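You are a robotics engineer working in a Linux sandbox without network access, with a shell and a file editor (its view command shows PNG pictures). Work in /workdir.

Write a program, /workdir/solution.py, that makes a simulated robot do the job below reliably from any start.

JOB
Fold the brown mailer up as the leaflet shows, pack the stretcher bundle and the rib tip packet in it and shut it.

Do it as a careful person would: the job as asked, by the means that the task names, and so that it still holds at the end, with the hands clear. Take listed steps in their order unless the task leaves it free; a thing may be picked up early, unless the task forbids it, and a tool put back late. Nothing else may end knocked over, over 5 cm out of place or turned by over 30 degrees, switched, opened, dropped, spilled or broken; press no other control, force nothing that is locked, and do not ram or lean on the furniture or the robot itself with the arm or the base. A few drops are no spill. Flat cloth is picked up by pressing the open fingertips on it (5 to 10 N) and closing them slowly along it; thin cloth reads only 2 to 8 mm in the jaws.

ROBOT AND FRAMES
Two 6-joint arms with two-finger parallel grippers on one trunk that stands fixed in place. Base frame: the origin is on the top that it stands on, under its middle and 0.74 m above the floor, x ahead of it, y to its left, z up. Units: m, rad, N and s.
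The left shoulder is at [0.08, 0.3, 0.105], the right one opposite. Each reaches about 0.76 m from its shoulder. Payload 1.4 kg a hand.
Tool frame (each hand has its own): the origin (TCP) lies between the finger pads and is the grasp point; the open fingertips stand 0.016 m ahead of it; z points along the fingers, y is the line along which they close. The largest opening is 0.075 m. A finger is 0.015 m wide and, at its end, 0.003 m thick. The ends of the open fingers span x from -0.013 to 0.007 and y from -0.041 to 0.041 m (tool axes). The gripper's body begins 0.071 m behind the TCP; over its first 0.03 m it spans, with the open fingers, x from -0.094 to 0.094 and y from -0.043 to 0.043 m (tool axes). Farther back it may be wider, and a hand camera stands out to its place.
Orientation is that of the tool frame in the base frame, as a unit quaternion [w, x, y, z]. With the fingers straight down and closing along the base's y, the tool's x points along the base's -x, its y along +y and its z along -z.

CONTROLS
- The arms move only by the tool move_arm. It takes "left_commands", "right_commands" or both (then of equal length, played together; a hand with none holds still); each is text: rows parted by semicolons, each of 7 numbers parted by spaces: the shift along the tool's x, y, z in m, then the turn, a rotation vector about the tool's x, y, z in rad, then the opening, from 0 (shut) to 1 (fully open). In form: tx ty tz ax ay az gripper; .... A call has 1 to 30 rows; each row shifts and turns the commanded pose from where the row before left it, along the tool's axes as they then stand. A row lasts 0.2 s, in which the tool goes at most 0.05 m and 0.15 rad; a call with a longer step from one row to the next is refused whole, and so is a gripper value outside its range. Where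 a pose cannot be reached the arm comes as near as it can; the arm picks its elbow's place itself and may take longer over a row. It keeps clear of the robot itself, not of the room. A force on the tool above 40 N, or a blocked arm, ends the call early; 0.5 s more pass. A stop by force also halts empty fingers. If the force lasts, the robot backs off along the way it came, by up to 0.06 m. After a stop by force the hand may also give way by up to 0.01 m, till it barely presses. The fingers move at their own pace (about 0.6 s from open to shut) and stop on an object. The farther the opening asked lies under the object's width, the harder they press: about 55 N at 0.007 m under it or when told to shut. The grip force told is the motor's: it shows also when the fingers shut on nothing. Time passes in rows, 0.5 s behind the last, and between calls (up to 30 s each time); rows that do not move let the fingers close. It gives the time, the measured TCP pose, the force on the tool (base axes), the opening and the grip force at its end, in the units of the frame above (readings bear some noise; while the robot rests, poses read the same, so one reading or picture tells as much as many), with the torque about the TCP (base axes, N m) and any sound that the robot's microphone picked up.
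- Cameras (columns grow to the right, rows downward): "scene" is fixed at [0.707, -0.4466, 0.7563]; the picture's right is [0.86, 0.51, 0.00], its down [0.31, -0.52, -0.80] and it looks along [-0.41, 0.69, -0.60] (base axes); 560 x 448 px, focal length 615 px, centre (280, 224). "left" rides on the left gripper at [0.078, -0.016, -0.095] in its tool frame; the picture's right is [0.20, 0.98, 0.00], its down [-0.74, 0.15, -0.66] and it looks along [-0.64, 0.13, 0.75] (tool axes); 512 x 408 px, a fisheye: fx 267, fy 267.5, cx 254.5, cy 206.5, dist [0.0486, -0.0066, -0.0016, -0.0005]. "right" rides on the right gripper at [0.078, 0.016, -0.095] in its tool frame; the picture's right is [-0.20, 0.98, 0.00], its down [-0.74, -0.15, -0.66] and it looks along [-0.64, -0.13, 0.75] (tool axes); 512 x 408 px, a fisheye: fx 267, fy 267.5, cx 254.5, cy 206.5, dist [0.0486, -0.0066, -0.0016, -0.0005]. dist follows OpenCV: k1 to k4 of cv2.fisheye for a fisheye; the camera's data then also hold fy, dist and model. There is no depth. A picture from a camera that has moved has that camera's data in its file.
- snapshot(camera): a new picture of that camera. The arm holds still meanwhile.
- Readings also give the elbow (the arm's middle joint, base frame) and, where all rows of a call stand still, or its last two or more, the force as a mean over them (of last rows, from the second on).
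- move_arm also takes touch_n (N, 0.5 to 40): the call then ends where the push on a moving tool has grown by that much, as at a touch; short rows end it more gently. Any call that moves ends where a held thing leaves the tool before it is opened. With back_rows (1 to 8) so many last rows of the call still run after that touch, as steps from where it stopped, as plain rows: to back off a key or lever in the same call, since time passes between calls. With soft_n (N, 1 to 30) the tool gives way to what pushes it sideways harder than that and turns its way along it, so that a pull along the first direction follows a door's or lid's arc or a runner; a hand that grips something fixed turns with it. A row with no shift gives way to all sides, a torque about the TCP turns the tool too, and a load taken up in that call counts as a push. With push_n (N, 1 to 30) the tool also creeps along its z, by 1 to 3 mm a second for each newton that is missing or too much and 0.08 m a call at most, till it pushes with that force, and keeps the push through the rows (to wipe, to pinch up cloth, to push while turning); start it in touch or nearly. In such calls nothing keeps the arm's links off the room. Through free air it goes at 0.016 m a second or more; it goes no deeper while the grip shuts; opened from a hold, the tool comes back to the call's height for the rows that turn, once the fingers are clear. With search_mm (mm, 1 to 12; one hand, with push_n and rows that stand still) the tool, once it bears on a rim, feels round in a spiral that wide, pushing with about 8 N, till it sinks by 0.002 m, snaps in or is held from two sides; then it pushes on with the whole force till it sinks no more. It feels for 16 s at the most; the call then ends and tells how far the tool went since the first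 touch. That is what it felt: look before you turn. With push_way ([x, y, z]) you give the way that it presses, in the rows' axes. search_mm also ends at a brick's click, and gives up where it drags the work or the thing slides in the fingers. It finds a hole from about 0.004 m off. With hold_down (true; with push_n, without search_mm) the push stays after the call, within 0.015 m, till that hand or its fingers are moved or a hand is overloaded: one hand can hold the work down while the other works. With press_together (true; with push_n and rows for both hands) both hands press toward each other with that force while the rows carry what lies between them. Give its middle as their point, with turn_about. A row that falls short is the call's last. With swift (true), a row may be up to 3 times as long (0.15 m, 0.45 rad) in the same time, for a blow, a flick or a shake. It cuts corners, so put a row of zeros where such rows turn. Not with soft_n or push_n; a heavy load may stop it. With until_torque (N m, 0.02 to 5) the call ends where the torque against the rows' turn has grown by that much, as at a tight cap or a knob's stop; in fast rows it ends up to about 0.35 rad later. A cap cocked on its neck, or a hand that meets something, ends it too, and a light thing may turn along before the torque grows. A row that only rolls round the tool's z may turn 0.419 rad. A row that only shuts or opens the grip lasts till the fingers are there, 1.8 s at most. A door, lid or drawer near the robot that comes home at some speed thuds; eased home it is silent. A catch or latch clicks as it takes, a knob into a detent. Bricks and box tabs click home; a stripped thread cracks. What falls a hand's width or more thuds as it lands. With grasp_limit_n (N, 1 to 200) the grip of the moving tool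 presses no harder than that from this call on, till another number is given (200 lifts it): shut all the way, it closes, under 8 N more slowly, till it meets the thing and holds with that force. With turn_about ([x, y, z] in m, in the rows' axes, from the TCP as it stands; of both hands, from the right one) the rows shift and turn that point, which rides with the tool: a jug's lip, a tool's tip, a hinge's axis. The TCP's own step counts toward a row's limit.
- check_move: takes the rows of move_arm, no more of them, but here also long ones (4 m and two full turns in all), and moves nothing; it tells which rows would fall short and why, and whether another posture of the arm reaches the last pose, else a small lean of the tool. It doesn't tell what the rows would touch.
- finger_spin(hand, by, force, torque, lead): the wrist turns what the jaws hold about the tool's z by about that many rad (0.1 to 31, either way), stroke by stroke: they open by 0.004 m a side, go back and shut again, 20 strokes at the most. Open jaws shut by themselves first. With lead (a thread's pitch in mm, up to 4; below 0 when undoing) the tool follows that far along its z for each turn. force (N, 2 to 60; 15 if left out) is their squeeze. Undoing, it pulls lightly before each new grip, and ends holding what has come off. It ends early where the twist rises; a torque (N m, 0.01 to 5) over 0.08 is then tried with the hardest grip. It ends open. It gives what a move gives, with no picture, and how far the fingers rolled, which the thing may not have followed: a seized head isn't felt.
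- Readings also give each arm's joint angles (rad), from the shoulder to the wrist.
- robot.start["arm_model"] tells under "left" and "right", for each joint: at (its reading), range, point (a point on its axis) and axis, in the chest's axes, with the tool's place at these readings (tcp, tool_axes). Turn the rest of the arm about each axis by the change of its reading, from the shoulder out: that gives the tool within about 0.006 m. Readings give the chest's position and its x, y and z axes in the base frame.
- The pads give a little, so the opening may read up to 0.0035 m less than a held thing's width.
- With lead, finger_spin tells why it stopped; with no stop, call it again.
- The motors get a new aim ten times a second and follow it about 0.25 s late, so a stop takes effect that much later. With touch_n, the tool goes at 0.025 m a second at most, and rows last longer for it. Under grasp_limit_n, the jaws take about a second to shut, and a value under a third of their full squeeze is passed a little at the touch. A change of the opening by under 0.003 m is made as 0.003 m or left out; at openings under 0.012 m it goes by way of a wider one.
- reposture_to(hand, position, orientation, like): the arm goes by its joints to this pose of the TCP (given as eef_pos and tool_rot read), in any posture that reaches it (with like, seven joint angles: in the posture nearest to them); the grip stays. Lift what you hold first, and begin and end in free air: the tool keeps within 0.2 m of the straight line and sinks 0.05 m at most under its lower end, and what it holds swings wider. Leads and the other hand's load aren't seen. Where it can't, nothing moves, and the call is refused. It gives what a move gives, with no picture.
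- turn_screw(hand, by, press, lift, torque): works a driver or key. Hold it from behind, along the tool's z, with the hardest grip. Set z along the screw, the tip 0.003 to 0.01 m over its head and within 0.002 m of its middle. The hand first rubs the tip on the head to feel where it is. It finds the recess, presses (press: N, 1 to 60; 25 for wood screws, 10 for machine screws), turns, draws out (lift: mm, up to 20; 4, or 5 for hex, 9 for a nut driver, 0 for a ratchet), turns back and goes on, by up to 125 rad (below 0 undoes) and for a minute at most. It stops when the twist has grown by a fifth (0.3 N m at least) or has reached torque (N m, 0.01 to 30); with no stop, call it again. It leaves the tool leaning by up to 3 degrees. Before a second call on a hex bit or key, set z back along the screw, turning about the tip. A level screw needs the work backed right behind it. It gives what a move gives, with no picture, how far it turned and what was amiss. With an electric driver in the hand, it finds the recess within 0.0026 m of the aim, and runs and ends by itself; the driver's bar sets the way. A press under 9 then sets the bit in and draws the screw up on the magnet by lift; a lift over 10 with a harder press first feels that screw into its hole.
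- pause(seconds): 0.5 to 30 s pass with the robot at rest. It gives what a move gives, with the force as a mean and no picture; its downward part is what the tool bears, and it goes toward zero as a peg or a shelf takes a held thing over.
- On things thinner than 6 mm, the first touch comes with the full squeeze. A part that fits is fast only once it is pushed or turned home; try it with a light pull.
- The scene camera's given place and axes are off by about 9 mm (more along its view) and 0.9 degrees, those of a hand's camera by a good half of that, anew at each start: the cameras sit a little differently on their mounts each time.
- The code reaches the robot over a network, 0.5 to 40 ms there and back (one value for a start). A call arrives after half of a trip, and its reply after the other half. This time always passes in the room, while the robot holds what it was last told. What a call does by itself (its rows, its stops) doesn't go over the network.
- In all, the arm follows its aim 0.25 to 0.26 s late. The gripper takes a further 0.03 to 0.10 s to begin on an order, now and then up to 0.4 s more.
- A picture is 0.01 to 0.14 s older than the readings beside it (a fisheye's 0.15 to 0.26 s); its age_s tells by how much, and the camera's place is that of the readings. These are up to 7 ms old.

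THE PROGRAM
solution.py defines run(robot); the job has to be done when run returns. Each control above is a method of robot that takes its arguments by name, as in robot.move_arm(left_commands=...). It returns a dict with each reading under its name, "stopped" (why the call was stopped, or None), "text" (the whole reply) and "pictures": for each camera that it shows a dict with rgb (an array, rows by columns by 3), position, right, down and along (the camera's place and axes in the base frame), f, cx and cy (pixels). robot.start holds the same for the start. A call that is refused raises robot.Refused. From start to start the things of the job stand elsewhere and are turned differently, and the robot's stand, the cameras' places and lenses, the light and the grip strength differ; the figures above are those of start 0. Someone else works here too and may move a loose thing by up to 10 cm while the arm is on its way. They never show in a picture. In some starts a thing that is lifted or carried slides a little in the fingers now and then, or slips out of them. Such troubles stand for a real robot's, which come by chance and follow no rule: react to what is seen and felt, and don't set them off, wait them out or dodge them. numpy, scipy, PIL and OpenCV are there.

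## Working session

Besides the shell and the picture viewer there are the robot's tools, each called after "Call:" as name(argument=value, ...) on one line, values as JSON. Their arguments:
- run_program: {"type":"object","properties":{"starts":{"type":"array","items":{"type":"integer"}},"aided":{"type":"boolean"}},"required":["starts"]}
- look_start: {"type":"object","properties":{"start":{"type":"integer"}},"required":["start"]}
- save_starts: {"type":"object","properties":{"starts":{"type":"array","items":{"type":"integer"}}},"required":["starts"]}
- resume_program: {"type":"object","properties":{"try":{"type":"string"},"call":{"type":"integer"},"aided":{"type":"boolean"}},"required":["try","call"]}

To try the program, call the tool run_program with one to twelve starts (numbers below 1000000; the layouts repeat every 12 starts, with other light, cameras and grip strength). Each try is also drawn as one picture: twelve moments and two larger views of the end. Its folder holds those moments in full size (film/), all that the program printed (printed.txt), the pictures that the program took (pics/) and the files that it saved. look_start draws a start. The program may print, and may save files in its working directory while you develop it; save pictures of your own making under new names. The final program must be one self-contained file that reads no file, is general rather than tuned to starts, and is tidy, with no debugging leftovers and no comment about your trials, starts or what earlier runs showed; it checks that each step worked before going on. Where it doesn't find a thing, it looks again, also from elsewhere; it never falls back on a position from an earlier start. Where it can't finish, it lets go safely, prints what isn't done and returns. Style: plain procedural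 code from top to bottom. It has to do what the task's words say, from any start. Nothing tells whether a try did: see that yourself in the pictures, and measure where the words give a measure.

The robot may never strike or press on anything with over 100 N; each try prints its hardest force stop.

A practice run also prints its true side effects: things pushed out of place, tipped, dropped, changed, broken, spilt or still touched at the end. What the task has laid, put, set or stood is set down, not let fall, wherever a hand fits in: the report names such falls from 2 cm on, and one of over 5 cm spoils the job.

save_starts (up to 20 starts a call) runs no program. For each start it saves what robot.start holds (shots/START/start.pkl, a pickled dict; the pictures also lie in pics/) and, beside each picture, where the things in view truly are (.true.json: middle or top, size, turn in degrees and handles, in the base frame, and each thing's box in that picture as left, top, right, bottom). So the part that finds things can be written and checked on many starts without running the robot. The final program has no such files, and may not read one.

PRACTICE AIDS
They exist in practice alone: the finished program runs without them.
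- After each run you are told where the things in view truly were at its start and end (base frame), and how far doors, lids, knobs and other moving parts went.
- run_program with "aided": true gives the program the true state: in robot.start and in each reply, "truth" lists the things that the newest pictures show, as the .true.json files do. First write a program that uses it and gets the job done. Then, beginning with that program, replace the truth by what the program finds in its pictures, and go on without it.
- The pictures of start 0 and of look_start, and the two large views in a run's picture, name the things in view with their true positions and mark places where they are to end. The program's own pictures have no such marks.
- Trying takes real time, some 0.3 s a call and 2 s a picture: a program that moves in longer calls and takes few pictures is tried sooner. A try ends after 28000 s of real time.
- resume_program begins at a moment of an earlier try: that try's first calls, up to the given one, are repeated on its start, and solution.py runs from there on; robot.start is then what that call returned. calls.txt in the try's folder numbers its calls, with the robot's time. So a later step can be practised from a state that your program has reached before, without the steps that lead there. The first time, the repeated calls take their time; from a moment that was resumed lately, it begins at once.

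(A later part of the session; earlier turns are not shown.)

```bash
cd /workdir; cat src/50_walls.py src/60_sides.py
```

```text
# ---------------------------------------------------------------- the front and back walls

def spring(angle):
    """The moment (N m) that bends a long crease to this angle for the first time."""
    return 0.004 * angle + 0.04 * (angle > 0)


def blend(a, b, t):
    """A pose of the mailer on the way from one to another."""
    return between(Aim(*a), Aim(*b), float(np.clip(t, 0, 1)))[:2]


def points_of(box, outline):
    return box[0] + outline @ box[1].T


def free_space(points):
    """How much more room than they need points of the mailer have beside the board and, if high up, the robot."""
    posts = cdist(points[:, :2], [(0, 0), foot('left')[:2], foot('right')[:2]])
    return min(np.interp(cdist(points, G.board[:, :3]).min(), (0, 0.012, 0.02), (-0.03, -0.002, 0)),
               np.min(posts[points[:, 2] > 0.03], initial=1) - 0.056)


def find_place(box, work, sweep=None, ahead=(-2, 0, 1), turns=range(-4, 5)):
    """The pose nearest to `box` that has room for the mailer, or the points it will `sweep`, and for some aims."""
    (c, B), outline = G.box, outline_of(G.folds)[::3]

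    def worth(change):
        p, R = box[0] + change * [1, 1, 0], Rz(change[2] / 0.12) @ box[1]
        gaps = [free_space(sweep((p, R)) if sweep else points_of((p, R), outline))]
        for h, aim in work:
            aim = Aim(p + R @ B.T @ (aim.p - c), R @ B.T @ aim.R, None, R @ B.T @ aim.force, R @ B.T @ aim.torque)
            arm = fine_balls(h, ik(h, aim.p, aim.R), 0.3)
            gaps += [room(h, aim) - 0.012, (cdist(arm[:, :3], G.board[:, :3]) - arm[:, 3:] - G.board[:, 3]).min() - 0.006]
        return 10 * min(0, *gaps) - np.linalg.norm(change), (p, R)

    best = worth(ZERO)
    for change in sorted(itertools.product(ahead, range(-10, 11), turns), key=np.linalg.norm):
        if -np.linalg.norm(change) / 100 > best[0]:
            best = max(best, worth(V(*change) / 100), key=lambda found: found[0])
    print('   place', (1000 * (best[1][0] - box[0])).round(), round(heading_of(best[1][1]) - heading_of(box[1])), round(1000 * best[0]))  # dbg
    return best[1]


PRESS_POINTS = np.array([(x, s * y, 3) for s in (-1, 1) for x, y in
                         ((0, 200), (0, 133), (0, 75), (-35, 85), (85, 75), (-85, 75), (-85, 30), (82, 120), (-82, 120),
                          (-170, 65), (-178, 113))]) / 1000


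def pressing(point, R, box):
    return Aim(box[0] + box[1] @ point - R @ TIP, R, 0.0)


def drag_holds(target):
    """For each hand a place to press on the blank and a turn of the tool that leave room all the way to a target."""
    boxes = [blend(G.box, target, t) for t in (0, 0.5, 1)]
    turns = [downward(heading, lean, toward) for heading in range(0, 360, 45)
             for lean, toward in ((0, 0), (20, 0), (20, 70), (20, -70), (15, 140), (15, -140))]
    holds = {h: [] for h in SIDE}
    for point in PRESS_POINTS:
        if max((c + B @ point)[0] for c, B in boxes) < G.edge - 0.025:
            for h in SIDE:
                found = []
                for R in turns:
                    aims = [pressing(point, R, box) for box in boxes]
                    spare = room(h, shifted(aims[0], 0.04 * Z))
                    if spare > 0.03:
                        found.append((min(spare, *(room(h, aim) for aim in aims + [shifted(aims[2], 0.04 * Z)])), point, R, aims))
                holds[h] += [f for f in sorted(found, key=lambda f: -f[0])[:6] if f[0] > 0.03]
    best = (0, None)
    for left in holds['left']:
        for right in holds['right']:
            span = np.linalg.norm(left[1] - right[1])
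            worth = min(left[0], right[0], 0.07) + min(span, 0.3) / 5
            if span > 0.18 and worth > best[0] and all(apart(a, b) > 0.035 for a, b in zip(left[3], right[3])):
                best = worth, {'left': left[1:3], 'right': right[1:3]}
    return best[1]


def drag(holds, target, push=7.0):
    """Press on the flat blank with both hands and slide it to a target."""
    def press(box, rub, felt):
        """Each hand's hold is set right, along the axes `felt`, by where its fingers have come to rest."""
        aims = {h: pressing(*holds[h], box) for h in SIDE}
        move(0.012, **{h: [aims[h]._replace(force=rub[h] - push * Z)] for h in SIDE})
        lags = {h: aims[h].p - tool(h)[0] for h in SIDE}
        holds.update({h: (point - box[1].T @ lags[h] * felt, R) for h, (point, R) in holds.items()})
        st('press', *SIDE)
        return lags

    for h in SIDE:
        swing(h, shifted(pressing(*holds[h], G.box), 0.04 * Z))
    move(0.01, **{h: [shifted(pressing(*holds[h], G.box), -0.003 * Z)] for h in SIDE})
    for _ in range(4):
        if all(lag[2] < 0.0015 for lag in press(G.box, dict.fromkeys(SIDE, ZERO), X + Y + Z).values()):
            break
    rub = {h: 0.6 * push * unit(pressing(*holds[h], target).p - tool(h)[0]) for h in SIDE}
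    for t in (0.3, 0.6, 0.85, 1, 1):
        for h, lag in press(blend(G.box, target, t), rub, Z).items():
            rub[h] = np.clip(rub[h] + 150 * lag * [1, 1, 0], -10, 10)
    aims = {h: pressing(*holds[h], target) for h in SIDE}
    move(0.01, **{h: [aims[h]._replace(force=-push * Z / 2), shifted(aims[h], 0.04 * Z)] for h in SIDE})
    G.box = target
    for h in SIDE:
        swing(h, parked(h))


def drag_toward(goal):
    """Slide the blank as far toward a goal as the hands' reach and the board allow."""
    outline = outline_of(G.folds)[::3]
    needed = free_space(points_of(G.box, outline)) - 0.002
    for shift, turn in ((1, 1), (1, 0.6), (0.6, 0.6), (0.6, 0.3), (0.3, 0.3), (0.6, 0), (0.3, 0), (0, 0.3)):
        target = blend(G.box, goal, shift)[0], blend(G.box, goal, turn)[1]
        if all(free_space(points_of(blend(G.box, target, t), outline)) > needed for t in np.linspace(0.1, 1, 10)):
            holds = drag_holds(target)
            if holds:
                return drag(holds, target)
    raise Failed('the hands find no way to slide the blank')


def edge_place():
    box = placed(G.first, G.edge - 0.04, 0.14, np.interp(G.edge, (0.3, 0.43), (-43, -52)))
    return find_place(box, [], ahead=[0], turns=[0])


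def drag_to_edge():
    """Slide the blank until a corner of its front wall stands out over the table's edge."""
    goal = edge_place()
    for tries in range(8):
        shift, turn = gap_between(G.box, goal)
        print('drag', round(shift, 3), round(turn, 1))  # dbg
        if shift < 0.012 and turn < 3.5 + tries / 3:
            return
        drag_toward(goal)
        find_mailer()
    raise Failed('the blank could not be brought to the edge of the table')


def on_front(h, angle, y, lean, grip=None, depth=44, press=0.0, moment=0.0, box=None):
    """The aim that pinches the front wall, standing at `angle`, `depth` mm from its crease."""
    up, inward = V(cosd(angle), 0, sind(angle)), V(-sind(angle), 0, cosd(angle))
    R = frame(sind(lean) * Y - cosd(lean) * up, inward)
    torque = np.cross(-depth / 1000 * up, -press * Z) - moment * Y
    return on_box(h, V(54, y, 1.5) + depth * up, R, grip, -press * Z, torque, box=box)


def check_pinch(h):
    p, R = tool(h)
    shift, turn = gap_between((p, R), G.aim[h])
    if not 0.001 < width(h) < 0.007:
        raise Failed('the %s hand has no hold of the card' % h)
    if shift > 0.035 or turn > 12:
        raise Failed('the %s hand is held back' % h)


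def take(h, pinch, *names, distance=0.07, rise=0.0, tilted=False):
    """Look from close by, then pinch the card; `pinch` gives the aim for what is known of the mailer."""
    swing(h, shifted(backed(pinch(), distance), rise * Z))
    sight(h, *names, tilted=tilted)
    go(h, *[backed(pinch(), distance)] * (3 if rise else 1), pinch(), step=0.018)
    st('before pinch', h)
    set_grip(h, 0)
    check_pinch(h)


def leave(h, distance=0.06):
    """Stop pressing, let go, draw back and park."""
    slack = G.aim[h]._replace(force=ZERO, torque=ZERO)
    go(h, slack, slack, slack._replace(grip=max(0.45, G.grip[h])), grasp_limit_n=200)
    go(h, slack, backed(slack, distance), step=0.025)
    swing(h, parked(h))
    if G.holder == h:
        G.holder = None


def fold_front():
    """Fold the front wall far over and hold it there for a while, so that it then stands upright."""
    h = G.first
    if G.folds['front'] < 60:
        drag_to_edge()

    def pinch():
        aim = on_front(h, G.folds['front'], 60, 38, 0.45)
        return aim._replace(R=aim.R @ Rz(rad(-4) * SIDE[h]))

    take(h, pinch, distance=0.066, rise=0.1)
    home = find_place(placed(h, min(0.28, G.edge - 0.04), 0.14, 0), [(h, on_front(h, a, 60, 38)) for a in (90, 145)])
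    start = G.folds['front']
    go(h, *(on_front(h, a, 60, 38, press=2 + spring(a) / 0.1, moment=spring(a), box=blend(G.box, home, (a - max(40, start)) / 65))
            for a in np.arange(148, start, -5)[::-1]), step=0.02)
    st('fold', h)
    G.box, G.folds['front'] = home, 60
    check_pinch(h)
    G.reply = G.robot.pause(seconds=30)
    st('held', h)
    go(h, *(on_front(h, a, 60, 38, press=(a - 80) / 10, moment=(a - 88) / 100) for a in range(138, 87, -10)), step=0.02)
    G.folds.update({'front': 88, 'left front ear': -14, 'right front ear': -14})
    leave(h)
    observe()


def on_back_ear(h, angle, grip=None, press=0.0, moment=0.0, box=None):
    """The aim that pinches the hand's own back ear, and the wing beside it, with the back wall at `angle`."""
    up, outward = V(-cosd(angle), 0, sind(angle)), V(-sind(angle), 0, -cosd(angle))
    bent = turned(-rad(np.interp(angle, (115, 150), (0, 14))) * up)
    R = bent @ frame(sind(57) * Y - cosd(57) * up, outward)
    torque = np.cross(0.035 * Y - 0.046 * up, -press * Z) + moment * Y
    return on_box(h, V(-54, -97, 1.5) + 46 * up - 23 * bent @ Y, R, grip, -press * Z, torque, box=box)


def back_way(h):
    return [on_back_ear(h, a, None, 3 + spring(a) / 0.1, spring(a)) for a in range(60, 156, 5)]


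def rolled(h, box, angle, pivot):
    """The mailer with a hand's own side lifted, turned about a line `pivot` mm beyond its middle."""
    point, R = for_hand(h, pivot / 1000 * Y, Rx(-rad(angle)))
    return box[0] + box[1] @ (point - R @ point), box[1] @ R


def back_places(h):
    """Where the blank is tipped, and where its back wall is folded; on the way the lid rises past the robot."""
    outlines = {t: outline_of({**G.folds, 'back': 55 * t})[::3] for t in np.linspace(0, 1, 6)}

    def sweep(raised, home):
        return np.vstack([points_of(blend(rolled(h, raised, 22, 141), home, t), outlines[t]) for t in outlines])

    pinch, folding = on_back_ear(h, 0, box=rolled(h, G.box, 22, 141)), [(h, aim) for aim in back_way(h)[1::6]]
    usual = placed(h, min(0.29, G.edge - 0.025), 0.125, 8)
    home = find_place(usual, folding, lambda box: points_of(box, outlines[1]))
    for _ in range(2):
        raised = find_place(placed(h, 0.315, 0.135, 12), [(h, pinch), (h, backed(pinch, 0.05))],
                            lambda box: sweep(box, home), range(-2, 5))
        home = find_place(usual, folding, lambda box: sweep(raised, box), range(-2, 1 + int((G.edge - usual[0][0] - 0.01) * 100)))
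    return raised, home


def fold_back():
    """One hand tips the blank by its front wall, so that the other can pinch the back ear and fold the wall by it."""
    h, g = G.first, OTHER[G.first]

    def handle(box, press=0.0):
        return on_front(g, 88, 0, 25, press=press, box=box)

    take(g, lambda: handle(G.box)._replace(grip=0.5))
    G.holder = g
    raised, home = back_places(h)
    go(g, *(handle(rolled(h, blend(G.box, raised, t), 25 * t, 141)) for t in np.linspace(0.2, 1, 5)), step=0.015)
    st('raised', g)
    check_pinch(g)
    p, R = rolled(h, raised, 22, 141)
    G.box = p + (tool(g)[0] - G.aim[g].p) * [1, 1, 0], R
    G.folds.update({g + ' outer': 12, g + ' top': 6, g + ' inner': 5})
    observe(tilted=True)
    take(h, lambda: on_back_ear(h, G.folds['back'], 0.5), distance=0.05, tilted=True)
    way = [(t, G.folds['back'] * (1 - t) + 55 * t, blend(G.box, home, t)) for t in np.linspace(0.2, 1, 5)]
    move(0.015, **{h: [on_back_ear(h, a, None, 2 * t, spring(a), box) for t, a, box in way],
                   g: [handle(box, 3 * t ** 3) for t, a, box in way]})
    st('down', h, g)
    G.box = home
    G.folds.update({'back': 55, g + ' outer': 0, g + ' top': 0, g + ' inner': 0})
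    go(h, on_back_ear(h, 55, None, 6, spring(55)))
    check_pinch(h)
    leave(g)
    go(h, *back_way(h), step=0.02)
    st('fold', h)
    check_pinch(h)
    go(h, *(on_back_ear(h, a, press=(a - 80) / 10, moment=(a - 85) / 100) for a in range(145, 84, -10)), step=0.02)
    G.folds['back'] = 74
    leave(h)
    observe()


# ---------------------------------------------------------------- the side walls

def pointing(heading, elevation, roll):
    """Tool axes with the fingers pointing down at `elevation` toward a heading, their broad side `roll` right of up."""
    z = V(cosd(elevation) * cosd(heading), cosd(elevation) * sind(heading), -sind(elevation))
    right = V(sind(heading), -cosd(heading), 0)
    return frame(z, np.cross(cosd(roll) * np.cross(right, z) + sind(roll) * right, z))


def ear_way(h, wall):
    """The aims with which the shut fingertips push an ear round its crease, nearly flat against its wall."""
    s, height, radius = (1, 28, 34) if wall == 'front' else (-1, np.interp(G.folds['back'], (75, 88), (23, 27)), 31.5)
    R = pointing(78, 40, 0) if s > 0 else pointing(136, 54, -155)
    hinge = V(s * (54 + height / np.tan(rad(G.folds[wall]))), -97.3, height)
    aims = []
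    for angle in (-30 if s > 0 else -26, 0, 30, 60, 90, 115, 140, 158, 172):
        out, ahead = V(-s * sind(angle), -cosd(angle), 0), V(-s * cosd(angle), sind(angle), 0)
        point = hinge + (radius + 8 * (angle < 0)) * out - 4 * ahead
        aims.append(on_box(h, point, R, 0.0, 290 / radius * spring(max(angle, 0)) * ahead, tip=TIP))
    return aims


def holding(g, box=None, press=8.0):
    """The aim of the hand that holds the front wall upright."""
    return on_front(g, 88, -50, 35, press=press, box=box)


def hold_at(g, box):
    """Slide the mailer to a place by its front wall and hold it down there."""
    if G.holder == OTHER[g]:
        leave(G.holder)
    if not G.holder:
        take(g, lambda: holding(g, press=0)._replace(grip=0.5))
        G.holder = g
    go(g, holding(g, press=0), *(holding(g, blend(G.box, box, t), 0) for t in (0.33, 0.67, 1)), holding(g, box), step=0.02)
    check_pinch(g)
    G.box = box
    observe()


def set_down_at(g, box):
    """Leave the mailer at a place."""
    shift, turn = gap_between(G.box, box)
    if shift > 0.015 or turn > 6:
        hold_at(g, box)
    if G.holder:
        leave(G.holder)
        observe()


def beside(h, aim, out, up):
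    """An aim shifted out to the hand's own side of the mailer, and up (mm)."""
    return shifted(aim, G.box[1] @ V(0, out * SIDE[h], up) / 1000)


def fold_ear(h, wall):
    swing(h, beside(h, ear_way(h, wall)[0], 70, 24))
    sight(h)
    way = ear_way(h, wall)
    go(h, way[0], step=0.02)
    st('at ear', h)
    go(h, *way[1:], step=0.01)
    st('ear', h)
    square = way[4]._replace(force=ZERO)
    go(h, way[6]._replace(force=way[6].force / 2), square, beside(h, square, 70, 24), step=0.015)
    G.folds['%s %s ear' % (h, wall)] = 90


# The inner fingertip's way round a side flap: its x, y and z and the opening (mm), the fingers' elevation and
# their tilt toward the front wall (degrees), and the push along y and z (N).
SCOOP = ((6, -245, 22, 0, 30, 0, 0, 0), (6, -197, 18, 0, 30, 0, 0, 0), (6, -180, 68, 0, 30, 0, 1, 1),
         (6, -160, 85, 20, 32, 0, 1, 1), (6, -145, 93, 42, 35, 0, 1, 0.5), (6, -128, 98, 62, 39, 0, 1.2, 0.5),
         (6, -100, 100, 62, 46, 0, 1.5, 0), (6, -76, 95, 62, 48, 0, 1.5, -1), (6, -64, 87, 56, 50, 0, 0.5, -1.5),
         (6, -62, 75, 50, 62, 0, 0.5, -2), (6, -190, 100, 62, 52, 0, 0, 0))
ROLL = ((8, -180, 88, 62, 68, 18, 0, 0), (8, -145, 90, 62, 64, 18, 0.5, 0), (8, -112, 100, 62, 56, 18, 1.2, 0),
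        (8, -76, 95, 62, 52, 18, 1.5, -1), (8, -64, 86, 55, 52, 18, 0.5, -1.5), (8, -62, 73, 48, 65, 18, 0.5, -2),
        (6, -62, 55, 43, 80, 15, 0.5, -3), (4, -64, 38, 40, 90, 10, 0, -2), (3, -68, 28, 35, 90, 7, 0, -1),
        (3, -81, 28, 22, 90, 7, 0, 0), (3, -96, 31, 0, 90, 7, 0, 0))


def roll_aim(h, x, y, z, opening, elevation, tilt, *push):
    R = Ry(rad(tilt)) @ pointing(np.interp(elevation, (40, 60), (85, 90)), elevation, 90)
    return on_box(h, (x, y, z), R, opening / 75, V(0, *push), tip=TIP + opening / 2000 * Y)


def side_place(h):
    """Where a hand can fold the ears and the flap on its own side."""
    box = placed(h, min(0.26, G.edge - 0.08), *((0.09, 10) if h == G.first else (0.03, 15)))
    aims = [beside(h, ear_way(h, wall)[k], out, out / 3) for wall in ('front', 'back') for k, out in ((0, 70), (0, 0), (4, 70), (4, 0), (8, 0))]
    aims += [beside(h, roll_aim(h, *SCOOP[k]), 0, up) for k, up in ((0, 45), (0, 0), (9, 0), (-1, 0))]
    return find_place(box, [(OTHER[h], holding(OTHER[h]))] + [(h, aim) for aim in aims])


def fold_ears(h):
    hold_at(OTHER[h], side_place(h))
    fold_ear(h, 'front')
    fold_ear(h, 'back')
    swing(h, parked(h))
    if h == G.first:
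        G.folds['back'] = 56
    expect({h + ' front ear': 90, h + ' back ear': 90})


def lift_flap(h):
    """Get under the side flap while the other hand tips the mailer, and curl it, so that it stays up by itself."""
    g = OTHER[h]
    hold_at(g, side_place(h))
    swing(h, beside(h, roll_aim(h, *SCOOP[0]), 0, 45))
    level = G.box
    sight(h)
    way = [roll_aim(h, *point) for point in SCOOP]
    go(g, holding(g, level, 0), holding(g, rolled(h, level, 17, 141 if h == G.first else 101), 0.5), step=0.015)
    st('rolled', g)
    go(h, *way[:2], step=0.015)
    go(g, holding(g, level), step=0.015)
    st('level', h, g)
    go(h, *way[2:-1], step=0.013)
    st('curl', h)
    go(h, *way[8:5:-1], way[-1], step=0.015)
    swing(h, parked(h))
    G.folds[h + ' top'] = 30
    expect({h + ' outer': 48})


def tip_on_box(h):
    """Where the middle between the fingertips is in the mailer's frame (mm), written for the right hand."""
    (p, R), (c, B) = tool(h), G.box
    return for_hand(h, 1000 * B.T @ (p + R @ TIP - c), R)[0]


def squeeze(h):
    """Squeeze the inner wall upright. Its tabs scrape over the floor and stick, so the grip is eased and renewed."""
    go(h, roll_aim(h, *ROLL[-1]), step=0.01)
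    for _ in range(8):
        set_grip(h, 0, grasp_limit_n=200)
        st('squeezed %.0fN' % G.reply[h + '_gripper_force'], h)
        if width(h) < 0.0105:
            return
        set_grip(h, 0, grasp_limit_n=8)
        st('eased %.0fN' % G.reply[h + '_gripper_force'], h)
    raise Failed('the inner wall does not come upright')


def seat_tabs(h):
    """Rub the inner wall down, so that its tabs catch. Gives the wall's place."""
    wall = tip_on_box(h)[1]
    aim = roll_aim(h, 3, wall, 28, 0, 90, 7, 0, 0)
    set_grip(h, 0, grasp_limit_n=13)
    go(h, aim._replace(force=-30 * Z), aim._replace(force=-30 * Z), step=0.005)
    st('rubbed', h)
    go(h, aim._replace(force=-8 * Z), step=0.01)
    set_grip(h, 10.6 / 75, grasp_limit_n=200)
    st('eased', h)
    set_grip(h, 0.3)
    st('opened', h)
    go(h, roll_aim(h, 6, wall + 12, 88, 24, 90, 7, 0, 0), step=0.02)
    return wall


def press_top(h, wall):
    """Press on the wall's top until the tabs click."""
    def on_top(y, z, push=0):
        return on_box(h, (8, y, z), pointing(90, 90, 30), 0.0, -push * Z, tip=TIP)

    y = wall + 0.5
    go(h, on_top(y, 88), on_top(y, 74), step=0.02)
    y += wall + 0.5 - tip_on_box(h)[1]
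    go(h, on_top(y, 74), on_top(y, 61), step=0.005)
    st('touch', h)
    for push in (18, 25, 31):
        if 'click' not in G.heard:
            go(h, on_top(y, 63, push), on_top(y, 63, push), step=0.005)
            st('press', h)
    go(h, on_top(y, 63), on_top(y, 95), step=0.02)
    return 'click' in G.heard


def on_far_ear(h, angle, grip=None, press=0.0):
    """The aim that pinches the hand's own back ear from above, with the back wall at `angle`."""
    up, inward = V(-cosd(angle), 0, sind(angle)), V(sind(angle), 0, cosd(angle))
    R = frame(sind(39) * Y - cosd(39) * up, inward)
    return on_box(h, V(-54, -126, 1.5) + 44 * up, R, grip, -press * Z, np.cross(0.035 * Y - 0.042 * up, -press * Z))


def rolling_work(h):
    aims = [roll_aim(h, *ROLL[k]) for k in (0, 3, 6, 10)]
    return [(h, aim) for aim in (backed(aims[0], 0.03), *aims, aims[3]._replace(force=-30 * Z))]


def square_back(g):
    """Hold the back wall upright, since its ear would else keep the first side wall from clicking home."""
    work = [(g, holding(g)), (g, backed(on_far_ear(g, 55), 0.06)), (g, on_far_ear(g, 88)), *rolling_work(OTHER[g])]
    set_down_at(g, find_place(placed(g, min(0.28, G.edge - 0.04), -0.035, 27), work))
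    take(g, lambda: on_far_ear(g, G.folds['back'], 0.5), 'back', distance=0.06)
    G.holder = g
    go(g, *(on_far_ear(g, a, press=6) for a in np.linspace(G.folds['back'], 89, 4)), step=0.015)
    st('square', g)
    G.folds['back'] = 87
    observe()


def lock_side(h):
    """Roll the side flap over the ears and press its tabs home."""
    g = OTHER[h]
    if h == G.first:
        square_back(g)
    else:
        hold_at(g, find_place(side_place(h), [(g, holding(g)), *rolling_work(h)]))
    swing(h, backed(roll_aim(h, *ROLL[0]), 0.03))
    sight(h)
    way = [roll_aim(h, *point) for point in ROLL]
    go(h, *way[:4], step=0.013)
    st('over', h)
    go(h, *way[4:9], step=0.01)
    st('astride', h)
    follow(h, way[8:10])
    G.folds[h + ' outer'] = 90
    if h != G.first:
        leave(g)
    G.heard = ''
    squeeze(h)
    wall = seat_tabs(h)
    if 'click' not in G.heard and not press_top(h, wall):
        G.folds.update({h + ' outer': 50, h + ' top': 36, h + ' inner': 70})
        raise Failed('the side wall did not click home')
    G.folds.update({h + ' top': 83, h + ' inner': 97, 'back': 88})
    swing(h, parked(h))
    if G.holder:
        leave(g)
    observe()
```

```bash
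cd /workdir; cat src/70_goods.py src/80_lid.py src/85_steps.py src/90_run.py; cat dev/dbg.py dev/x0.py dev/x1.py dev/N.py
```

```text
# ---------------------------------------------------------------- the goods

# Each good's size and that of its coloured mark (m), its x in the mailer (mm), and the hand's lean as it lays it there.
Good = namedtuple('Good', 'size mark place lean')
GOODS = {'rib tip packet': Good(V(0.07, 0.045, 0.019), V(0.07, 0.018), -19, 13),
         'stretcher bundle': Good(V(0.144, 0.022, 0.018), V(0.058, 0.022), 23, -5)}
BOARD = 0.009


def patches(strength, levels):
    """The outlines of what stands out in a map, for several ideas of how much it has to."""
    for level in levels:
        shown = cv2.morphologyEx(np.uint8(strength > level), cv2.MORPH_CLOSE, np.ones((5, 5)))
        yield from cv2.findContours(shown, cv2.RETR_EXTERNAL, cv2.CHAIN_APPROX_SIMPLE)[0]


def spot_good(name, view, floor=BOARD):
    """A good's pose, from its mark: the packet's red stripe or the bundle's yellow band. None if it does not show."""
    size, mark = GOODS[name][:2]
    top, cell, packet = floor + size[2], 0.0015, 'packet' in name
    rgb, points = from_above(view, top, cell)
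    r, g, b = np.moveaxis(rgb, -1, 0) / (rgb.sum(-1) + 30)
    strength = (r - g) * (r - g > 2 * (g - b)) if packet else (g - b - 0.03) * (r - g > -0.02)
    best = (1, None)
    for contour in patches(strength * (points[..., 0] < G.edge + 0.02) * (points[..., 0] > -0.08), (0.11, 0.135, 0.16, 0.19, 0.23)):
        m = cv2.moments(cv2.convexHull(contour))
        if m['m00'] * cell ** 2 < mark.prod() / 3:
            continue
        spread, axes = np.linalg.eigh(np.array([[m['mu02'], m['mu11']], [m['mu11'], m['mu20']]]) / m['m00'])
        middle = points[0, 0] + cell * V(m['m01'], m['m10'], 0) / m['m00']
        B = Rz(np.arctan2(axes[1, 1], axes[0, 1]))
        flank = 0 if packet else size[2] * (view.p - middle) @ B[:, 1] / (view.p - middle)[2]
        misfit = np.linalg.norm(cell * (np.sqrt(12 * spread[::-1]) + 1) - mark - V(0, abs(flank))) / 0.018

        # Beside the stripe lies a white label, and on both sides of the band the black rods.
        beside = np.array([(x, s * 0.02, 0) if packet else (s * 0.05, x / 8, 0) for s in (1, -1) for x in (-0.025, 0.025)])
        near, own = (sample(view.rgb, project(view, middle + spots[None] @ B.T))[0] for spots in (beside, 0.4 * beside * X))
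        tint = (np.ptp(near, axis=1) / (near.max(1) + 20)).reshape(2, 2).mean(1)
        light = near.sum(1).reshape(2, 2).mean(1) / (own.sum(1).mean() + 1)
        if misfit < best[0] and (tint.min() < 0.3 and light[tint.argmin()] > 0.95 if packet else light.min() < 0.55 and light.max() < 0.9):
            aside = np.sign(tint[1] - tint[0]) * (size[1] - mark[1]) if packet else -flank
            best = misfit, (middle + aside / 2 * B[:, 1] - size[2] / 2 * Z, B)
    return best[1]


def lookouts():
    """Hands and aims from which the whole table in front of the robot can be searched."""
    return [(h, Aim(*for_hand(h, V(x, y, 0.15), downward(heading, 5)), 1.0))
            for x, y, heading in ((0.26, -0.5, -45), (0.12, -0.53, -90), (0.27, -0.15, 140)) for h in SIDE]


def search_good(name):
    """Find a good with the scene camera, or else with the hands' cameras."""
    G.goods[name] = spot_good(name, look('scene'))
    for h, aim in lookouts():
        if G.goods[name] is None and clearance(h, ik(h, aim.p, aim.R), 1.0, things_in_the_way()) > 0.01:
            swing(h, aim)
            G.goods[name] = spot_good(name, look(h)) or spot_good(name, look('scene'))
            swing(h, parked(h))
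    if G.goods[name] is None:
        raise Failed('the %s is nowhere to be seen' % name)


def find_goods():
    """Find the goods, and by them their board."""
    for name in GOODS:
        search_good(name)
    a, b = (pose[0] * [1, 1, 0] for pose in G.goods.values())
    along = unit(b - a)
    G.board = np.array([(*(p + side * np.cross(Z, along) + BOARD / 2 * Z), BOARD / 2)
                        for p in np.linspace(a - 0.035 * along, b + 0.086 * along, 22) for side in np.linspace(-0.05, 0.05, 9)])


def gripping(pose, pitch, along, grip=None):
    """The aim that holds a good across its width, the fingertips just above its underside."""
    c, B = pose
    R = B @ Ry(rad(180 - pitch))
    return Aim(c + B @ V(along, 0, -0.007) - R @ TIP, R, grip)


def packed_pose(name, way):
    """The pose in which a good meets the mailer's floor, its length pointing to the left (1) or right (-1)."""
    (size, _, x, lean), (c, B) = GOODS[name], G.box
    point = V(x / 1000, -way * (0.072 - size[0] / 2) / 2, CARD + size[2] / 2 + size[1] / 2 * abs(sind(lean)))
    return c + B @ point, B @ Ry(rad(lean)) @ Rz(rad(90 * way))


def best_grip(name):
    """The hand, its hold on a good and the way round to lay it that leave the arm most room."""
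    (c, B), found = G.goods[name], []
    holds = [(0, 0), (10, 0), (20, 0)] if 'packet' in name else [(0, -0.03), (5, -0.015), (12, 0), (20, 0), (20, 0.015), (25, 0.03)]
    for h, turn, hold, way in itertools.product(SIDE, (0, np.pi), holds, (1, -1)):
        aims = gripping((c, B @ Rz(turn)), *hold), gripping(packed_pose(name, way), *hold)
        spare = min(room(h, shifted(aim, height * Z)) for aim in aims for height in (0, 0.085))
        found.append((min(spare, 0.05) - abs(hold[1]) / 3 - abs(hold[0] - 12) / 3000, h, (c, B @ Rz(turn)), hold, way))
    return max(found, key=lambda f: f[0])[1:]


def hover_over(name):
    """Bring a hand over a good and look, until it is seen right below."""
    h = None
    for _ in range(6):
        before, (h, pose, hold, way) = h, best_grip(name)
        if before not in (None, h):
            swing(before, parked(before))
        swing(h, shifted(gripping(pose, *hold, 1.0), 0.07 * Z))
        G.goods[name] = seen = spot_good(name, look(h))
        if seen is None:
            swing(h, parked(h))
            search_good(name)
        elif np.linalg.norm(seen[0] - pose[0]) < 0.012 and abs(seen[1][:, 0] @ pose[1][:, 0]) > cosd(10):
            return h, (seen[0], seen[1] @ Rz(np.pi * (seen[1][:, 0] @ pose[1][:, 0] < 0))), hold, way
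    raise Failed('no hand could get over the %s' % name)


def is_held(h, name):
    return abs(width(h) - GOODS[name].size[1] + 0.001) < 0.006


def pick_up(h, name, pose, hold):
    """Feel for what the good lies on, grip it just above that and lift it."""
    aim = gripping(pose, *hold, min(1.0, GOODS[name].size[1] / 0.075 + 0.4))
    go(h, shifted(aim, 0.025 * Z), step=0.02)
    aim = shifted(aim, (G.aim[h].p - tool(h)[0]) * [1, 1, 0])
    go(h, shifted(aim, -0.009 * Z), step=0.008)
    st('down', h)
    rise = tool(h)[0][2] - aim.p[2]
    if rise < 0.008:
        go(h, shifted(aim, (rise + 0.002) * Z))
        set_grip(h, 0, grasp_limit_n=30)
    if rise >= 0.008 or not is_held(h, name):
        set_grip(h, aim.grip)
    G.carried = h, name, G.aim[h]
    go(h, shifted(G.aim[h], 0.085 * Z), step=0.02)
    return is_held(h, name)


def lay_in(h, name, hold, way):
    """Carry a good over the mailer, lower it to the floor and let go."""
    aim = gripping(packed_pose(name, way), *hold)
    swing(h, backed(aim, 0.09), GOODS[name].size[0] / 2 + abs(hold[1]))
    if not is_held(h, name):
        return
    sight(h)
    aim = gripping(packed_pose(name, way), *hold)
    go(h, backed(aim, 0.06), step=0.015)
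    aim = shifted(aim, (G.aim[h].p - tool(h)[0]) * [1, 1, 0])
    go(h, shifted(aim, -0.003 * Z), step=0.01)
    st('laid', h)
    set_grip(h, (width(h) + 0.008) / 0.075)
    go(h, backed(aim, 0.09), step=0.015)


def is_packed(name):
    (c, B), (p, R), size = G.box, G.goods[name], GOODS[name].size
    reach = np.abs(B.T @ (p - c)) + np.abs(B.T @ R) @ size / 2
    print('reach', reach.round(3), (B.T @ (p - c)).round(3))  # dbg
    return reach[0] < 0.056 and reach[1] < 0.092


def pack(name):
    set_down_at(OTHER[G.first], find_place(lid_place(G.first, -15), [(OTHER[G.first], holding(OTHER[G.first]))]))
    for _ in range(5):
        h, pose, hold, way = hover_over(name)
        dbg_good(name, h, hold, way, pose)  # dbg
        if pick_up(h, name, pose, hold):
            lay_in(h, name, hold, way)
        G.carried = None
        set_grip(h, G.grip[h] or 0.5, grasp_limit_n=200)
        G.goods[name] = spot_good(name, look(h), CARD)
        swing(h, parked(h))
        if G.goods[name] is None:
            search_good(name)
        observe()
        if is_packed(name):
            del G.goods[name]
            return
    raise Failed('the %s could not be laid in the mailer' % name)


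# ---------------------------------------------------------------- the lid

def on_lid(h, grip=None, press=0.0):
    """The aim that pinches the upright lid across its flat wing."""
    return on_box(h, (-54, -62, 116), pointing(90, 42, 180), grip, -press * Z, tip=TIP)


def by_front_finger(h, point, opening, R, push=ZERO):
    """The aim that puts the fingertip nearer to the front wall at a point (mm)."""
    return on_box(h, point, R, opening / 75, push, tip=TIP + np.sign(R[0, 1]) * opening / 2000 * Y)


def tuck_way(h):
    """One finger pushes the tuck flap over; not far, since its spring is to hold the lid shut."""
    aims = []
    for angle, opening in ((-30, 45), (0, 45), (25, 55), (50, 66), (75, 70), *((a, 70) for a in range(96, 145, 8))):
        out, ahead = V(sind(angle), 0, cosd(angle)), V(cosd(angle), 0, -sind(angle))
        push = np.interp(angle, (0, 25, 75, 102), (0, 5, 4, 4)) * ahead
        aims.append(by_front_finger(h, V(-54, -35, 169.5) + 43 * out, opening, pointing(90, 52, 0), push))
    return aims


def tuck_angle(h, p, R):
    """How far round the tuck flap's crease the front fingertip of a tool pose is, with the lid upright."""
    c, B = G.box
    x, _, z = B.T @ (p + R @ (TIP + np.sign(B[:, 0] @ R[:, 1]) * width(h) / 2 * Y) - c) - V(-0.054, 0, 0.1695)
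    print('   tuck angle %.0f r %.0f' % (deg(np.arctan2(x, z)) + 3, 1000 * np.hypot(x, z)))  # dbg
    return deg(np.arctan2(x, z)) + 3


def wing_way(h):
    """The same for a wing."""
    aims = []
    for angle, opening in ((-28, 40), (0, 40), (25, 50), (50, 60), (75, 66), (100, 62), (120, 50), (140, 35), (160, 19), (175, 0)):
        out, ahead = V(sind(angle), -cosd(angle), 0), V(cosd(angle), sind(angle), 0)
        push = 12 * spring(max(angle, 0)) * ahead * [angle < 130, 1, 1]
        aims.append(by_front_finger(h, V(-54, -89.4, 114) + 40 * out - 3 * ahead, opening, pointing(90, 42, 180), push))
    return aims


def lid_point(lid, y, reach):
    """A point on the lid's outside, `reach` mm from its hinge."""
    return V(-54, y, 64.5) + Ry(rad(lid)) @ V(-1.5, 0, reach)


def astride(h, lid, opening, tilt, push):
    """The aim with the rear fingertip on the lid's outside and the other one beyond the tuck flap's crease."""
    R = Ry(rad(tilt)) @ pointing(90, 47, 0)
    return on_box(h, lid_point(lid, -15, 63), R, opening / 75, -push * Z, tip=TIP - np.sign(R[0, 1]) * opening / 2000 * Y)


def lid_place(h, heading, y=0.0):
    return placed(h, min(0.27, G.edge - 0.055), y, heading)


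def fold_tuck(h):
    g = OTHER[h]
    work = [(g, holding(g)), (g, on_lid(g)), (g, backed(on_lid(g), 0.085)), *((h, aim) for aim in tuck_way(h)[::4])]
    set_down_at(g, find_place(lid_place(h, -15), work))
    take(g, lambda: on_lid(g, 0.45), distance=0.085)
    G.holder = g
    go(g, on_lid(g, press=8))
    st('lid held', g)
    swing(h, shifted(tuck_way(h)[0], 0.055 * Z))
    sight(h)
    way = tuck_way(h)
    go(h, way[0], step=0.02)
    follow(h, way[1:], lambda p, R: tuck_angle(h, p, R) > 114)
    go(h, *(aim._replace(force=ZERO) for aim in (way[6], way[4], way[3], way[2], backed(way[2], 0.02))), step=0.015)
    G.folds['tuck'] = 60
    swing(h, parked(h))
    leave(g, 0.085)
    expect({'tuck': 60})


def fold_wing(h):
    g = OTHER[h]
    work = [(g, holding(g)), (h, beside(h, wing_way(h)[0], 45, 5)), *((h, aim) for aim in wing_way(h)[::3])]
    hold_at(g, find_place(lid_place(h, 20), work))
    swing(h, beside(h, wing_way(h)[0], 45, 5))
    sight(h)
    way = wing_way(h)
    go(h, way[0], step=0.02)
    st('behind', h)
    go(h, *way[1:7], step=0.01)
    st('wing', h)
    go(h, *way[7:], step=0.006)
    st('flat', h)
    go(h, *(aim._replace(force=aim.force / 4) for aim in way[-2:3:-1]), beside(h, way[4]._replace(force=ZERO), 45, 5), step=0.015)
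    G.folds[h + ' wing'] = 89
    swing(h, parked(h))
    expect({h + ' wing': 89})


def on_tuck(h, lid, tuck, opening, radius=43):
    """The aim with one fingertip on the tuck flap and the other one behind the lid, against both their springs."""
    R = Ry(rad(lid + tuck))
    point = lid_point(lid, -15, 105) + 1.5 * Ry(rad(lid)) @ X + R @ V(-2, 0, radius)
    push = np.interp(tuck, (65, 115), (0, 4)) * R @ X + (lid > 5) * spring(lid) / 0.063 * Ry(rad(lid)) @ X
    return by_front_finger(h, point, opening, Ry(rad(lid - 31)) @ pointing(90, 47, 0), push)


def lid_angle(h, p, R):
    """How far round the lid's hinge the rear fingertip of a tool pose is."""
    c, B = G.box
    x, _, z = B.T @ (p + R @ (TIP - np.sign(B[:, 0] @ R[:, 1]) * width(h) / 2 * Y) - c) - V(-0.054, 0, 0.0645)
    print('   lid angle %.0f r %.0f' % (deg(np.arctan2(x, z)) + 1.5, 1000 * np.hypot(x, z)))  # dbg
    return deg(np.arctan2(x, z)) + 1.5


def lower_lid(h):
    """Take lid and tuck flap between the fingertips, bend the flap in and bring its end down behind the front wall."""
    swing(h, shifted(on_tuck(h, G.folds['lid'], 50, 60, 47), 0.03 * Z))
    sight(h, 'tuck')
    lids = np.linspace(G.folds['lid'], np.clip(G.folds['lid'], 4, 34), 6)
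    go(h, *(on_tuck(h, *step) for step in zip(lids, (50, 65, 80, 92, 104, 113), (60, 60, 60, 60, 56, 49), (47, 47, 46, 45, 44, 43))), step=0.008)
    st('arc', h)
    if not follow(h, [on_tuck(h, lid, 113, 48) for lid in (*np.arange(lids[-1] + 6, 63, 6), 64, 64, 64)], lambda p, R: lid_angle(h, p, R) > 62):
        raise Failed('the lid did not come down')


def shut_lid(h):
    g = OTHER[h]
    if G.folds['lid'] < 65:
        work = [(g, holding(g)), (h, on_tuck(h, 0, 50, 60)), (h, on_tuck(h, 64, 113, 48)), (h, astride(h, 91, 70, 0, 0))]
        set_down_at(g, find_place(lid_place(h, -2, 0.035), work))
        lower_lid(h)
    else:
        swing(h, shifted(astride(h, 60, 70, 0, 0), 0.03 * Z))
    way = [astride(h, *step) for step in ((66, 49, 29, 5), (69, 50, 20, 6), (72, 58, 10, 6), (78, 66, 0, 7), (85, 70, 0, 8), (91, 70, 0, 9), (91, 70, 0, 12))]
    follow(h, [aim for aim in way if G.folds['lid'] < 65 or aim.grip > 0.8], lambda p, R: lid_angle(h, p, R) > 99)
    G.folds.update(lid=90, tuck=90)
    go(h, astride(h, 88, 70, 0, 0), astride(h, 70, 70, 0, 0), astride(h, 45, 70, 0, 0), shifted(astride(h, 45, 70, 0, 0), 0.02 * Z), step=0.01)
    swing(h, parked(h))
    G.reply = G.robot.pause(seconds=3)
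    observe('lid')
    if G.folds['lid'] < 83:
        raise Failed('the lid does not stay shut')


# ---------------------------------------------------------------- the job

def let_go():
    """Put back what is carried, release the mailer and park both hands."""
    for h in sorted(SIDE, key=lambda h: h == G.holder):
        try:
            G.aim[h] = Aim(*tool(h))
            if G.carried and G.carried[0] == h and is_held(*G.carried[:2]):
                swing(h, shifted(G.carried[2], 0.085 * Z), 0.09)
                go(h, G.carried[2], step=0.015)
                set_grip(h, (width(h) + 0.02) / 0.075)
            if np.linalg.norm(G.aim[h].p - parked(h).p) > 0.03:
                leave(h)
            anchor(h, parked(h))
        except (Failed, G.robot.Refused) as trouble:
            print('The %s hand could not draw back: %s' % (h, trouble))
    G.holder = G.carried = None


def find_mailer(*names):
    """Find the mailer and some of its folds with the scene camera, or else with the hands' cameras."""
    found = observe(*names)
    for (x, heading), h in itertools.product(((0.3, 100), (0.38, 120)), SIDE):
        if not found:
            swing(h, shifted(Aim(*for_hand(h, V(x, -0.3, 0.14), downward(heading, 25)), 1.0), G.box[0] * Y))
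            found = locate(h, names, False)
            swing(h, parked(h))
    if not found:
        raise Failed('the mailer is nowhere to be seen')


def steps():
    """The steps in the leaflet's order: what each is for, its function and argument, and the folds that it moves."""
    h, g = G.first, OTHER[G.first]
    found = [('the front wall', fold_front, (), ['front']), ('the back wall', fold_back, (), ['back'])]
    for k in (h, g):
        found += [('the %s ears' % k, fold_ears, [k], ['back', k + ' front ear', k + ' back ear']),
                  ('the %s flap' % k, lift_flap, [k], [k + ' outer']),
                  ('the %s side wall' % k, lock_side, [k], ['back', k + ' outer'])]
    found += [('the ' + name, pack, [name], []) for name in GOODS]
    found += [('the tuck flap', fold_tuck, [h], ['tuck'])]
    found += [('the %s wing' % k, fold_wing, [k], [k + ' wing']) for k in (g, h)]
    return found + [('the lid', shut_lid, [h], ['lid', 'tuck'])]


def attempt(what, step, arguments, names):
    for left in range(3, -1, -1):
        try:
            return step(*arguments)
        except (Failed, G.robot.Refused) as trouble:
            print('Trouble with %s: %s.' % (what, trouble))
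            st('FAILED', *SIDE)
            if not left:
                raise
        let_go()
        find_mailer(*names)


def run(robot):
    undone = ['the mailer']
    try:
        wake(robot)
        calibrate()
        find_goods()
        undone = [step[0] for step in steps()]
        for step in steps():
            attempt(*step)
            undone.pop(0)
        print('The mailer is folded, packed and shut.')
    except (Failed, robot.Refused) as trouble:
        print('Stopped, since %s. Not done: %s.' % (trouble, ', '.join(undone)))
        let_go()
# ---- practice wrapper (never in the final program)
import pickle, traceback
D=SimpleNamespace(shown={},n=0,truth={},log=[],shots=[])
SHORT={'front':'fw','back':'bw','lid':'l','tuck':'lt','front ear':'fe','back ear':'be','outer':'ow','top':'wt','inner':'iw','wing':'lw'}
LONG={'front':'front wall','back':'back wall','lid':'lid','tuck':'tuck flap','front ear':'front ear','back ear':'back ear','outer':'outer wall','top':'wall top','inner':'inner wall','wing':'lid wing'}
def tname(k):
    s,_,r=k.partition(' ')
    return 'brown mailer '+(OTHER[s]+' '+LONG[r] if s in SIDE else LONG.get(k,''))
def sname(k):
    s,_,r=k.partition(' '); return s[0].upper()+SHORT[r] if s in SIDE else SHORT[k]
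def note(r):
    for t in r.get('truth') or []: D.truth[t['name']]=dict(t,n=D.n)
def strip(r): return {k:v for k,v in r.items() if k not in('pictures',)}
class Spy:
    def __init__(s,r): s.r=r; s.start=r.start; s.Refused=r.Refused; note(r.start)
    def __getattr__(s,name):
        def f(**k):
            D.n+=1; r=getattr(s.r,name)(**k); note(r)
            if name=='snapshot':
                c=k['camera']; D.shots.append(dict(n=D.n,name=c,camera=r['pictures'][c],truth=dict(D.truth),state=state(),tag=getattr(D,'tag',''),obs=getattr(D,'obs',None)))
            else:
                D.log.append(dict(n=D.n,name=name,r=strip(r),command=dict(getattr(G,'command',{})),truth=dict(D.truth)))
                for kk,v in r.items():
                    if v and ('reach' in kk or kk=='stopped' or 'sound' in kk or 'heard' in kk): print('  !',D.n,kk,str(v)[:160])
            return r
        return f
def state(): return pickle.loads(pickle.dumps({k:(strip(v) if k=='reply' else {h:tuple(a) for h,a in v.items()} if k=='aim' else None if k=='carried' else v) for k,v in G.__dict__.items() if k!='robot'}))
def true_box():
    m=D.truth['brown mailer']; R=Rz(rad(m['yaw']-90)); A=[];B=[]
    for k in ('front','back','lid','tuck','left outer','right outer','left top','right top','left inner','right inner'):
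        t=D.truth.get(tname(k))
        if t and t.get('n')==m.get('n'): A.append(t['axis']); B.append(PANELS[k].axis)
    if m['tilt']>0 and len(A)>1 and np.linalg.matrix_rank(np.array(B))>1: R=Rotation.align_vectors(A,B)[0].as_matrix()
    p=V(*m['centre'])-R@V(0,0,0.0015)+getattr(G,'dbg_shift',0)
    if m['centre'][2]<0.0025: p[2]=0
    return p,R
def true_folds(): return {k:D.truth[tname(k)]['now'] for k in PANELS if k!='bottom' and tname(k) in D.truth}
def use_truth(): G.box=true_box(); G.folds=true_folds()
def st(tag='',*hands):
    s='%d %s'%(D.n,tag)
    if D.truth:
        c,B=true_box(); s+=' box %d,%d,%d th %.0f'%(*(1000*c).round(),heading_of(B))+(' pitch %.0f roll %.0f'%(-deg(B[2,0]),deg(B[2,1])) if B[2,2]<0.9998 else '')+' |'
        s+=' '.join('%s=%.0f%s'%(sname(k),a,'?'*(D.truth[tname(k)].get('n',0)<D.n)) for k,a in true_folds().items() if abs(a)>1.5 and (tag.startswith('==') or tag=='FAILED' or abs(a-D.shown.get(k,0))>1.5))
        D.shown.update({k:a for k,a in true_folds().items() if abs(a-D.shown.get(k,0))>1.5})
    for h in hands:
        p,R=tool(h); c,B=G.box or (ZERO,np.eye(3)); a=G.aim[h]
        s+=' | %s tip %s err %s %.0fdeg w%.1f'%(h[0],(B.T@(p+R@TIP-c)*1000).round().astype(int),(B.T@(p-a.p)*1000).round().astype(int),deg(np.linalg.norm(turn_of(R@a.R.T))),1000*width(h))
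    print(s)
def chk():
    c,B=true_box(); print('   est err mm',((G.box[0]-c)*1000).round(1),'deg',deg(turn_of(G.box[1]@B.T)).round(1))
def dbg_good(name,h,hold,way,pose):
    print(name,h,hold,way,(1000*(pose[0]-D.truth[name]['centre']-G.dbg_shift)).round(1) if name in D.truth else '')
def info():
    G.dbg_shift=0
    if D.truth: chk(); G.dbg_shift=(G.box[0]-true_box()[0])*[1,1,0]
    print('edge',round(G.edge,3),G.first,G.parking,[deg(G.offset[h]).round(1).tolist() for h in SIDE])
def save(tag):
    pickle.dump(dict(state(),n=D.n,truth=D.truth),open('s%d.pkl'%D.n,'wb')); st('== '+tag+' done t=%.0f'%G.reply['time_s'])
def practice(robot,first=0,last=99,resume=None,extra=[],limit=1500):
    global print
    import builtins
    out=open('log.txt','w'); troubles=[]
    def print(*a):
        builtins.print(*a,file=out,flush=True)
        if str(a[0]).startswith('Trouble'):
            troubles.append('%d %s'%(D.n,a[0][13:]))
            if G.reply['time_s']>limit or len(troubles)>getattr(D,'patience',4): raise RuntimeError('enough')
    robot=Spy(robot); D.live=True; end='all done'
    try:
        if resume:
            if '*' in resume:
                import glob
                resume=[f[14:-4] for f in sorted(glob.glob('/workdir/runs/%s.pkl'%resume)) for r in [pickle.load(open(f,'rb'))['reply']] if abs(r['time_s']-robot.start['time_s'])<0.3 and np.allclose(r['left_eef_pos']+r['right_eef_pos'],list(robot.start['left_eef_pos'])+list(robot.start['right_eef_pos']),atol=2e-3)][-1]; print('resume',resume)
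            s=pickle.load(open('/workdir/runs/%s.pkl'%resume,'rb')); D.n=s.pop('n'); D.truth={**s.pop('truth'),**D.truth}; G.__dict__.update(s); G.robot=robot
            G.aim={h:Aim(*a) for h,a in G.aim.items()}; G.parking=s.get('parking',dict(left=50,right=50))
        else:
            D.tag='start'; wake(robot); calibrate(); info(); find_goods(); save('start')
        for k,step in list(enumerate(steps()))[first:last]:
            D.tag=step[0]; attempt(*step); save('%d %s'%(k,step[0]))
        for step in extra: D.tag=step.__name__; step(); save(D.tag)
    except Exception as e: print(traceback.format_exc()[-500:]); st('FAILED','left','right'); end='FAILED in %s: %r'%(D.tag,e)
    finally: builtins.print(end,D.n,troubles); pickle.dump(dict(log=D.log,shots=D.shots),open('log.pkl','wb'))

_locate=locate
def locate(camera,names,tilted):
    """vision, compared with the truth"""
    D.obs=(camera,names,tilted); before=G.box
    f=_locate(camera,names,tilted); D.obs=None
    if not getattr(D,'live',False): return f
    s='   %d %s'%(D.n,camera[0].upper())+(' %d/%d m%.2f'%(f.support,f.traced,f.missing) if f else ' NOT FOUND '+' '.join('%d/%d m%.2f'%(f.support,f.traced,f.missing) for f in D.tries))
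    if f: s+=' moved %.0f'%(1000*np.linalg.norm(G.box[0]-before[0]))
    if f and D.truth:
        c,B=true_box(); F=true_folds()
        s+=' err %s %.1f '%(((G.box[0]-c)*1000).round().astype(int),deg(turn_of(G.box[1]@B.T))[2])+' '.join('%s%+.0f'%(sname(n),G.folds[n]-v) for n,v in F.items() if abs(G.folds[n]-v)>(3 if n in names else 9))
    if f and camera in SIDE: s+=' dq %s'%deg(f.offset).round(1)
    print(s); return f
def linger():
    G.reply=G.robot.pause(seconds=30); look('scene')
def run(robot): practice(robot,extra=[linger])
D.patience=2
def linger():
    G.reply=G.robot.pause(seconds=30); look('scene')
def run(robot): practice(robot,first=8,resume='076_start*/s*',extra=[linger])
D.patience=2
import glob,json,pickle
for _f in sorted(glob.glob('/workdir/src/[1-8]*.py'))+['/workdir/dev/dbg.py']: exec(compile(open(_f).read(),_f,'exec'))
def load(run): return pickle.load(open('/workdir/runs/%s/log.pkl'%run,'rb'))
G.goods={}
def restore(s):
    G.__dict__.update(s['state']); G.aim={h:Aim(*a) for h,a in G.aim.items()}; D.truth=s['truth']; n=s['name']
    if n=='scene': return view_of(s['camera'],G.scene)
    (p,R),(sh,t)=tool(n),G.mount[n]; return view_of(s['camera'],(p+R@sh,R@t))
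def overlay(view,box,folds,scale=1,col=(255,0,255),im=None):
    if im is None: im=cv2.resize(view.camera['rgb'],None,fx=scale,fy=scale,interpolation=cv2.INTER_CUBIC)
    for k,(p,R) in panel_poses(box,folds).items():
        o=PANELS[k].outline; pts=np.vstack([np.linspace(a,b,12) for a,b in zip(o,np.roll(o,-1,0))])
        uv=(project(view,np.column_stack([pts,np.full(len(pts),CARD/2)])@R.T+p)+0.5)*scale-0.5
        for a,b in zip(uv[:-1],uv[1:]):
            if max(np.abs(a).max(),np.abs(b).max())<700*scale: cv2.line(im,tuple((a*16).astype(int)),tuple((b*16).astype(int)),col,1,cv2.LINE_AA,4)
    return im
def sheet(ims,cols,path='/workdir/pics/m.png',size=None):
    H,W=size or ims[0].shape[:2]; ims=[cv2.resize(i,(W,H),interpolation=cv2.INTER_AREA) for i in ims]
    ims=ims+[ims[0]*0+255]*(-len(ims)%cols); cv2.imwrite(path,np.vstack([np.hstack(ims[i:i+cols]) for i in range(0,len(ims),cols)])[...,::-1])
```

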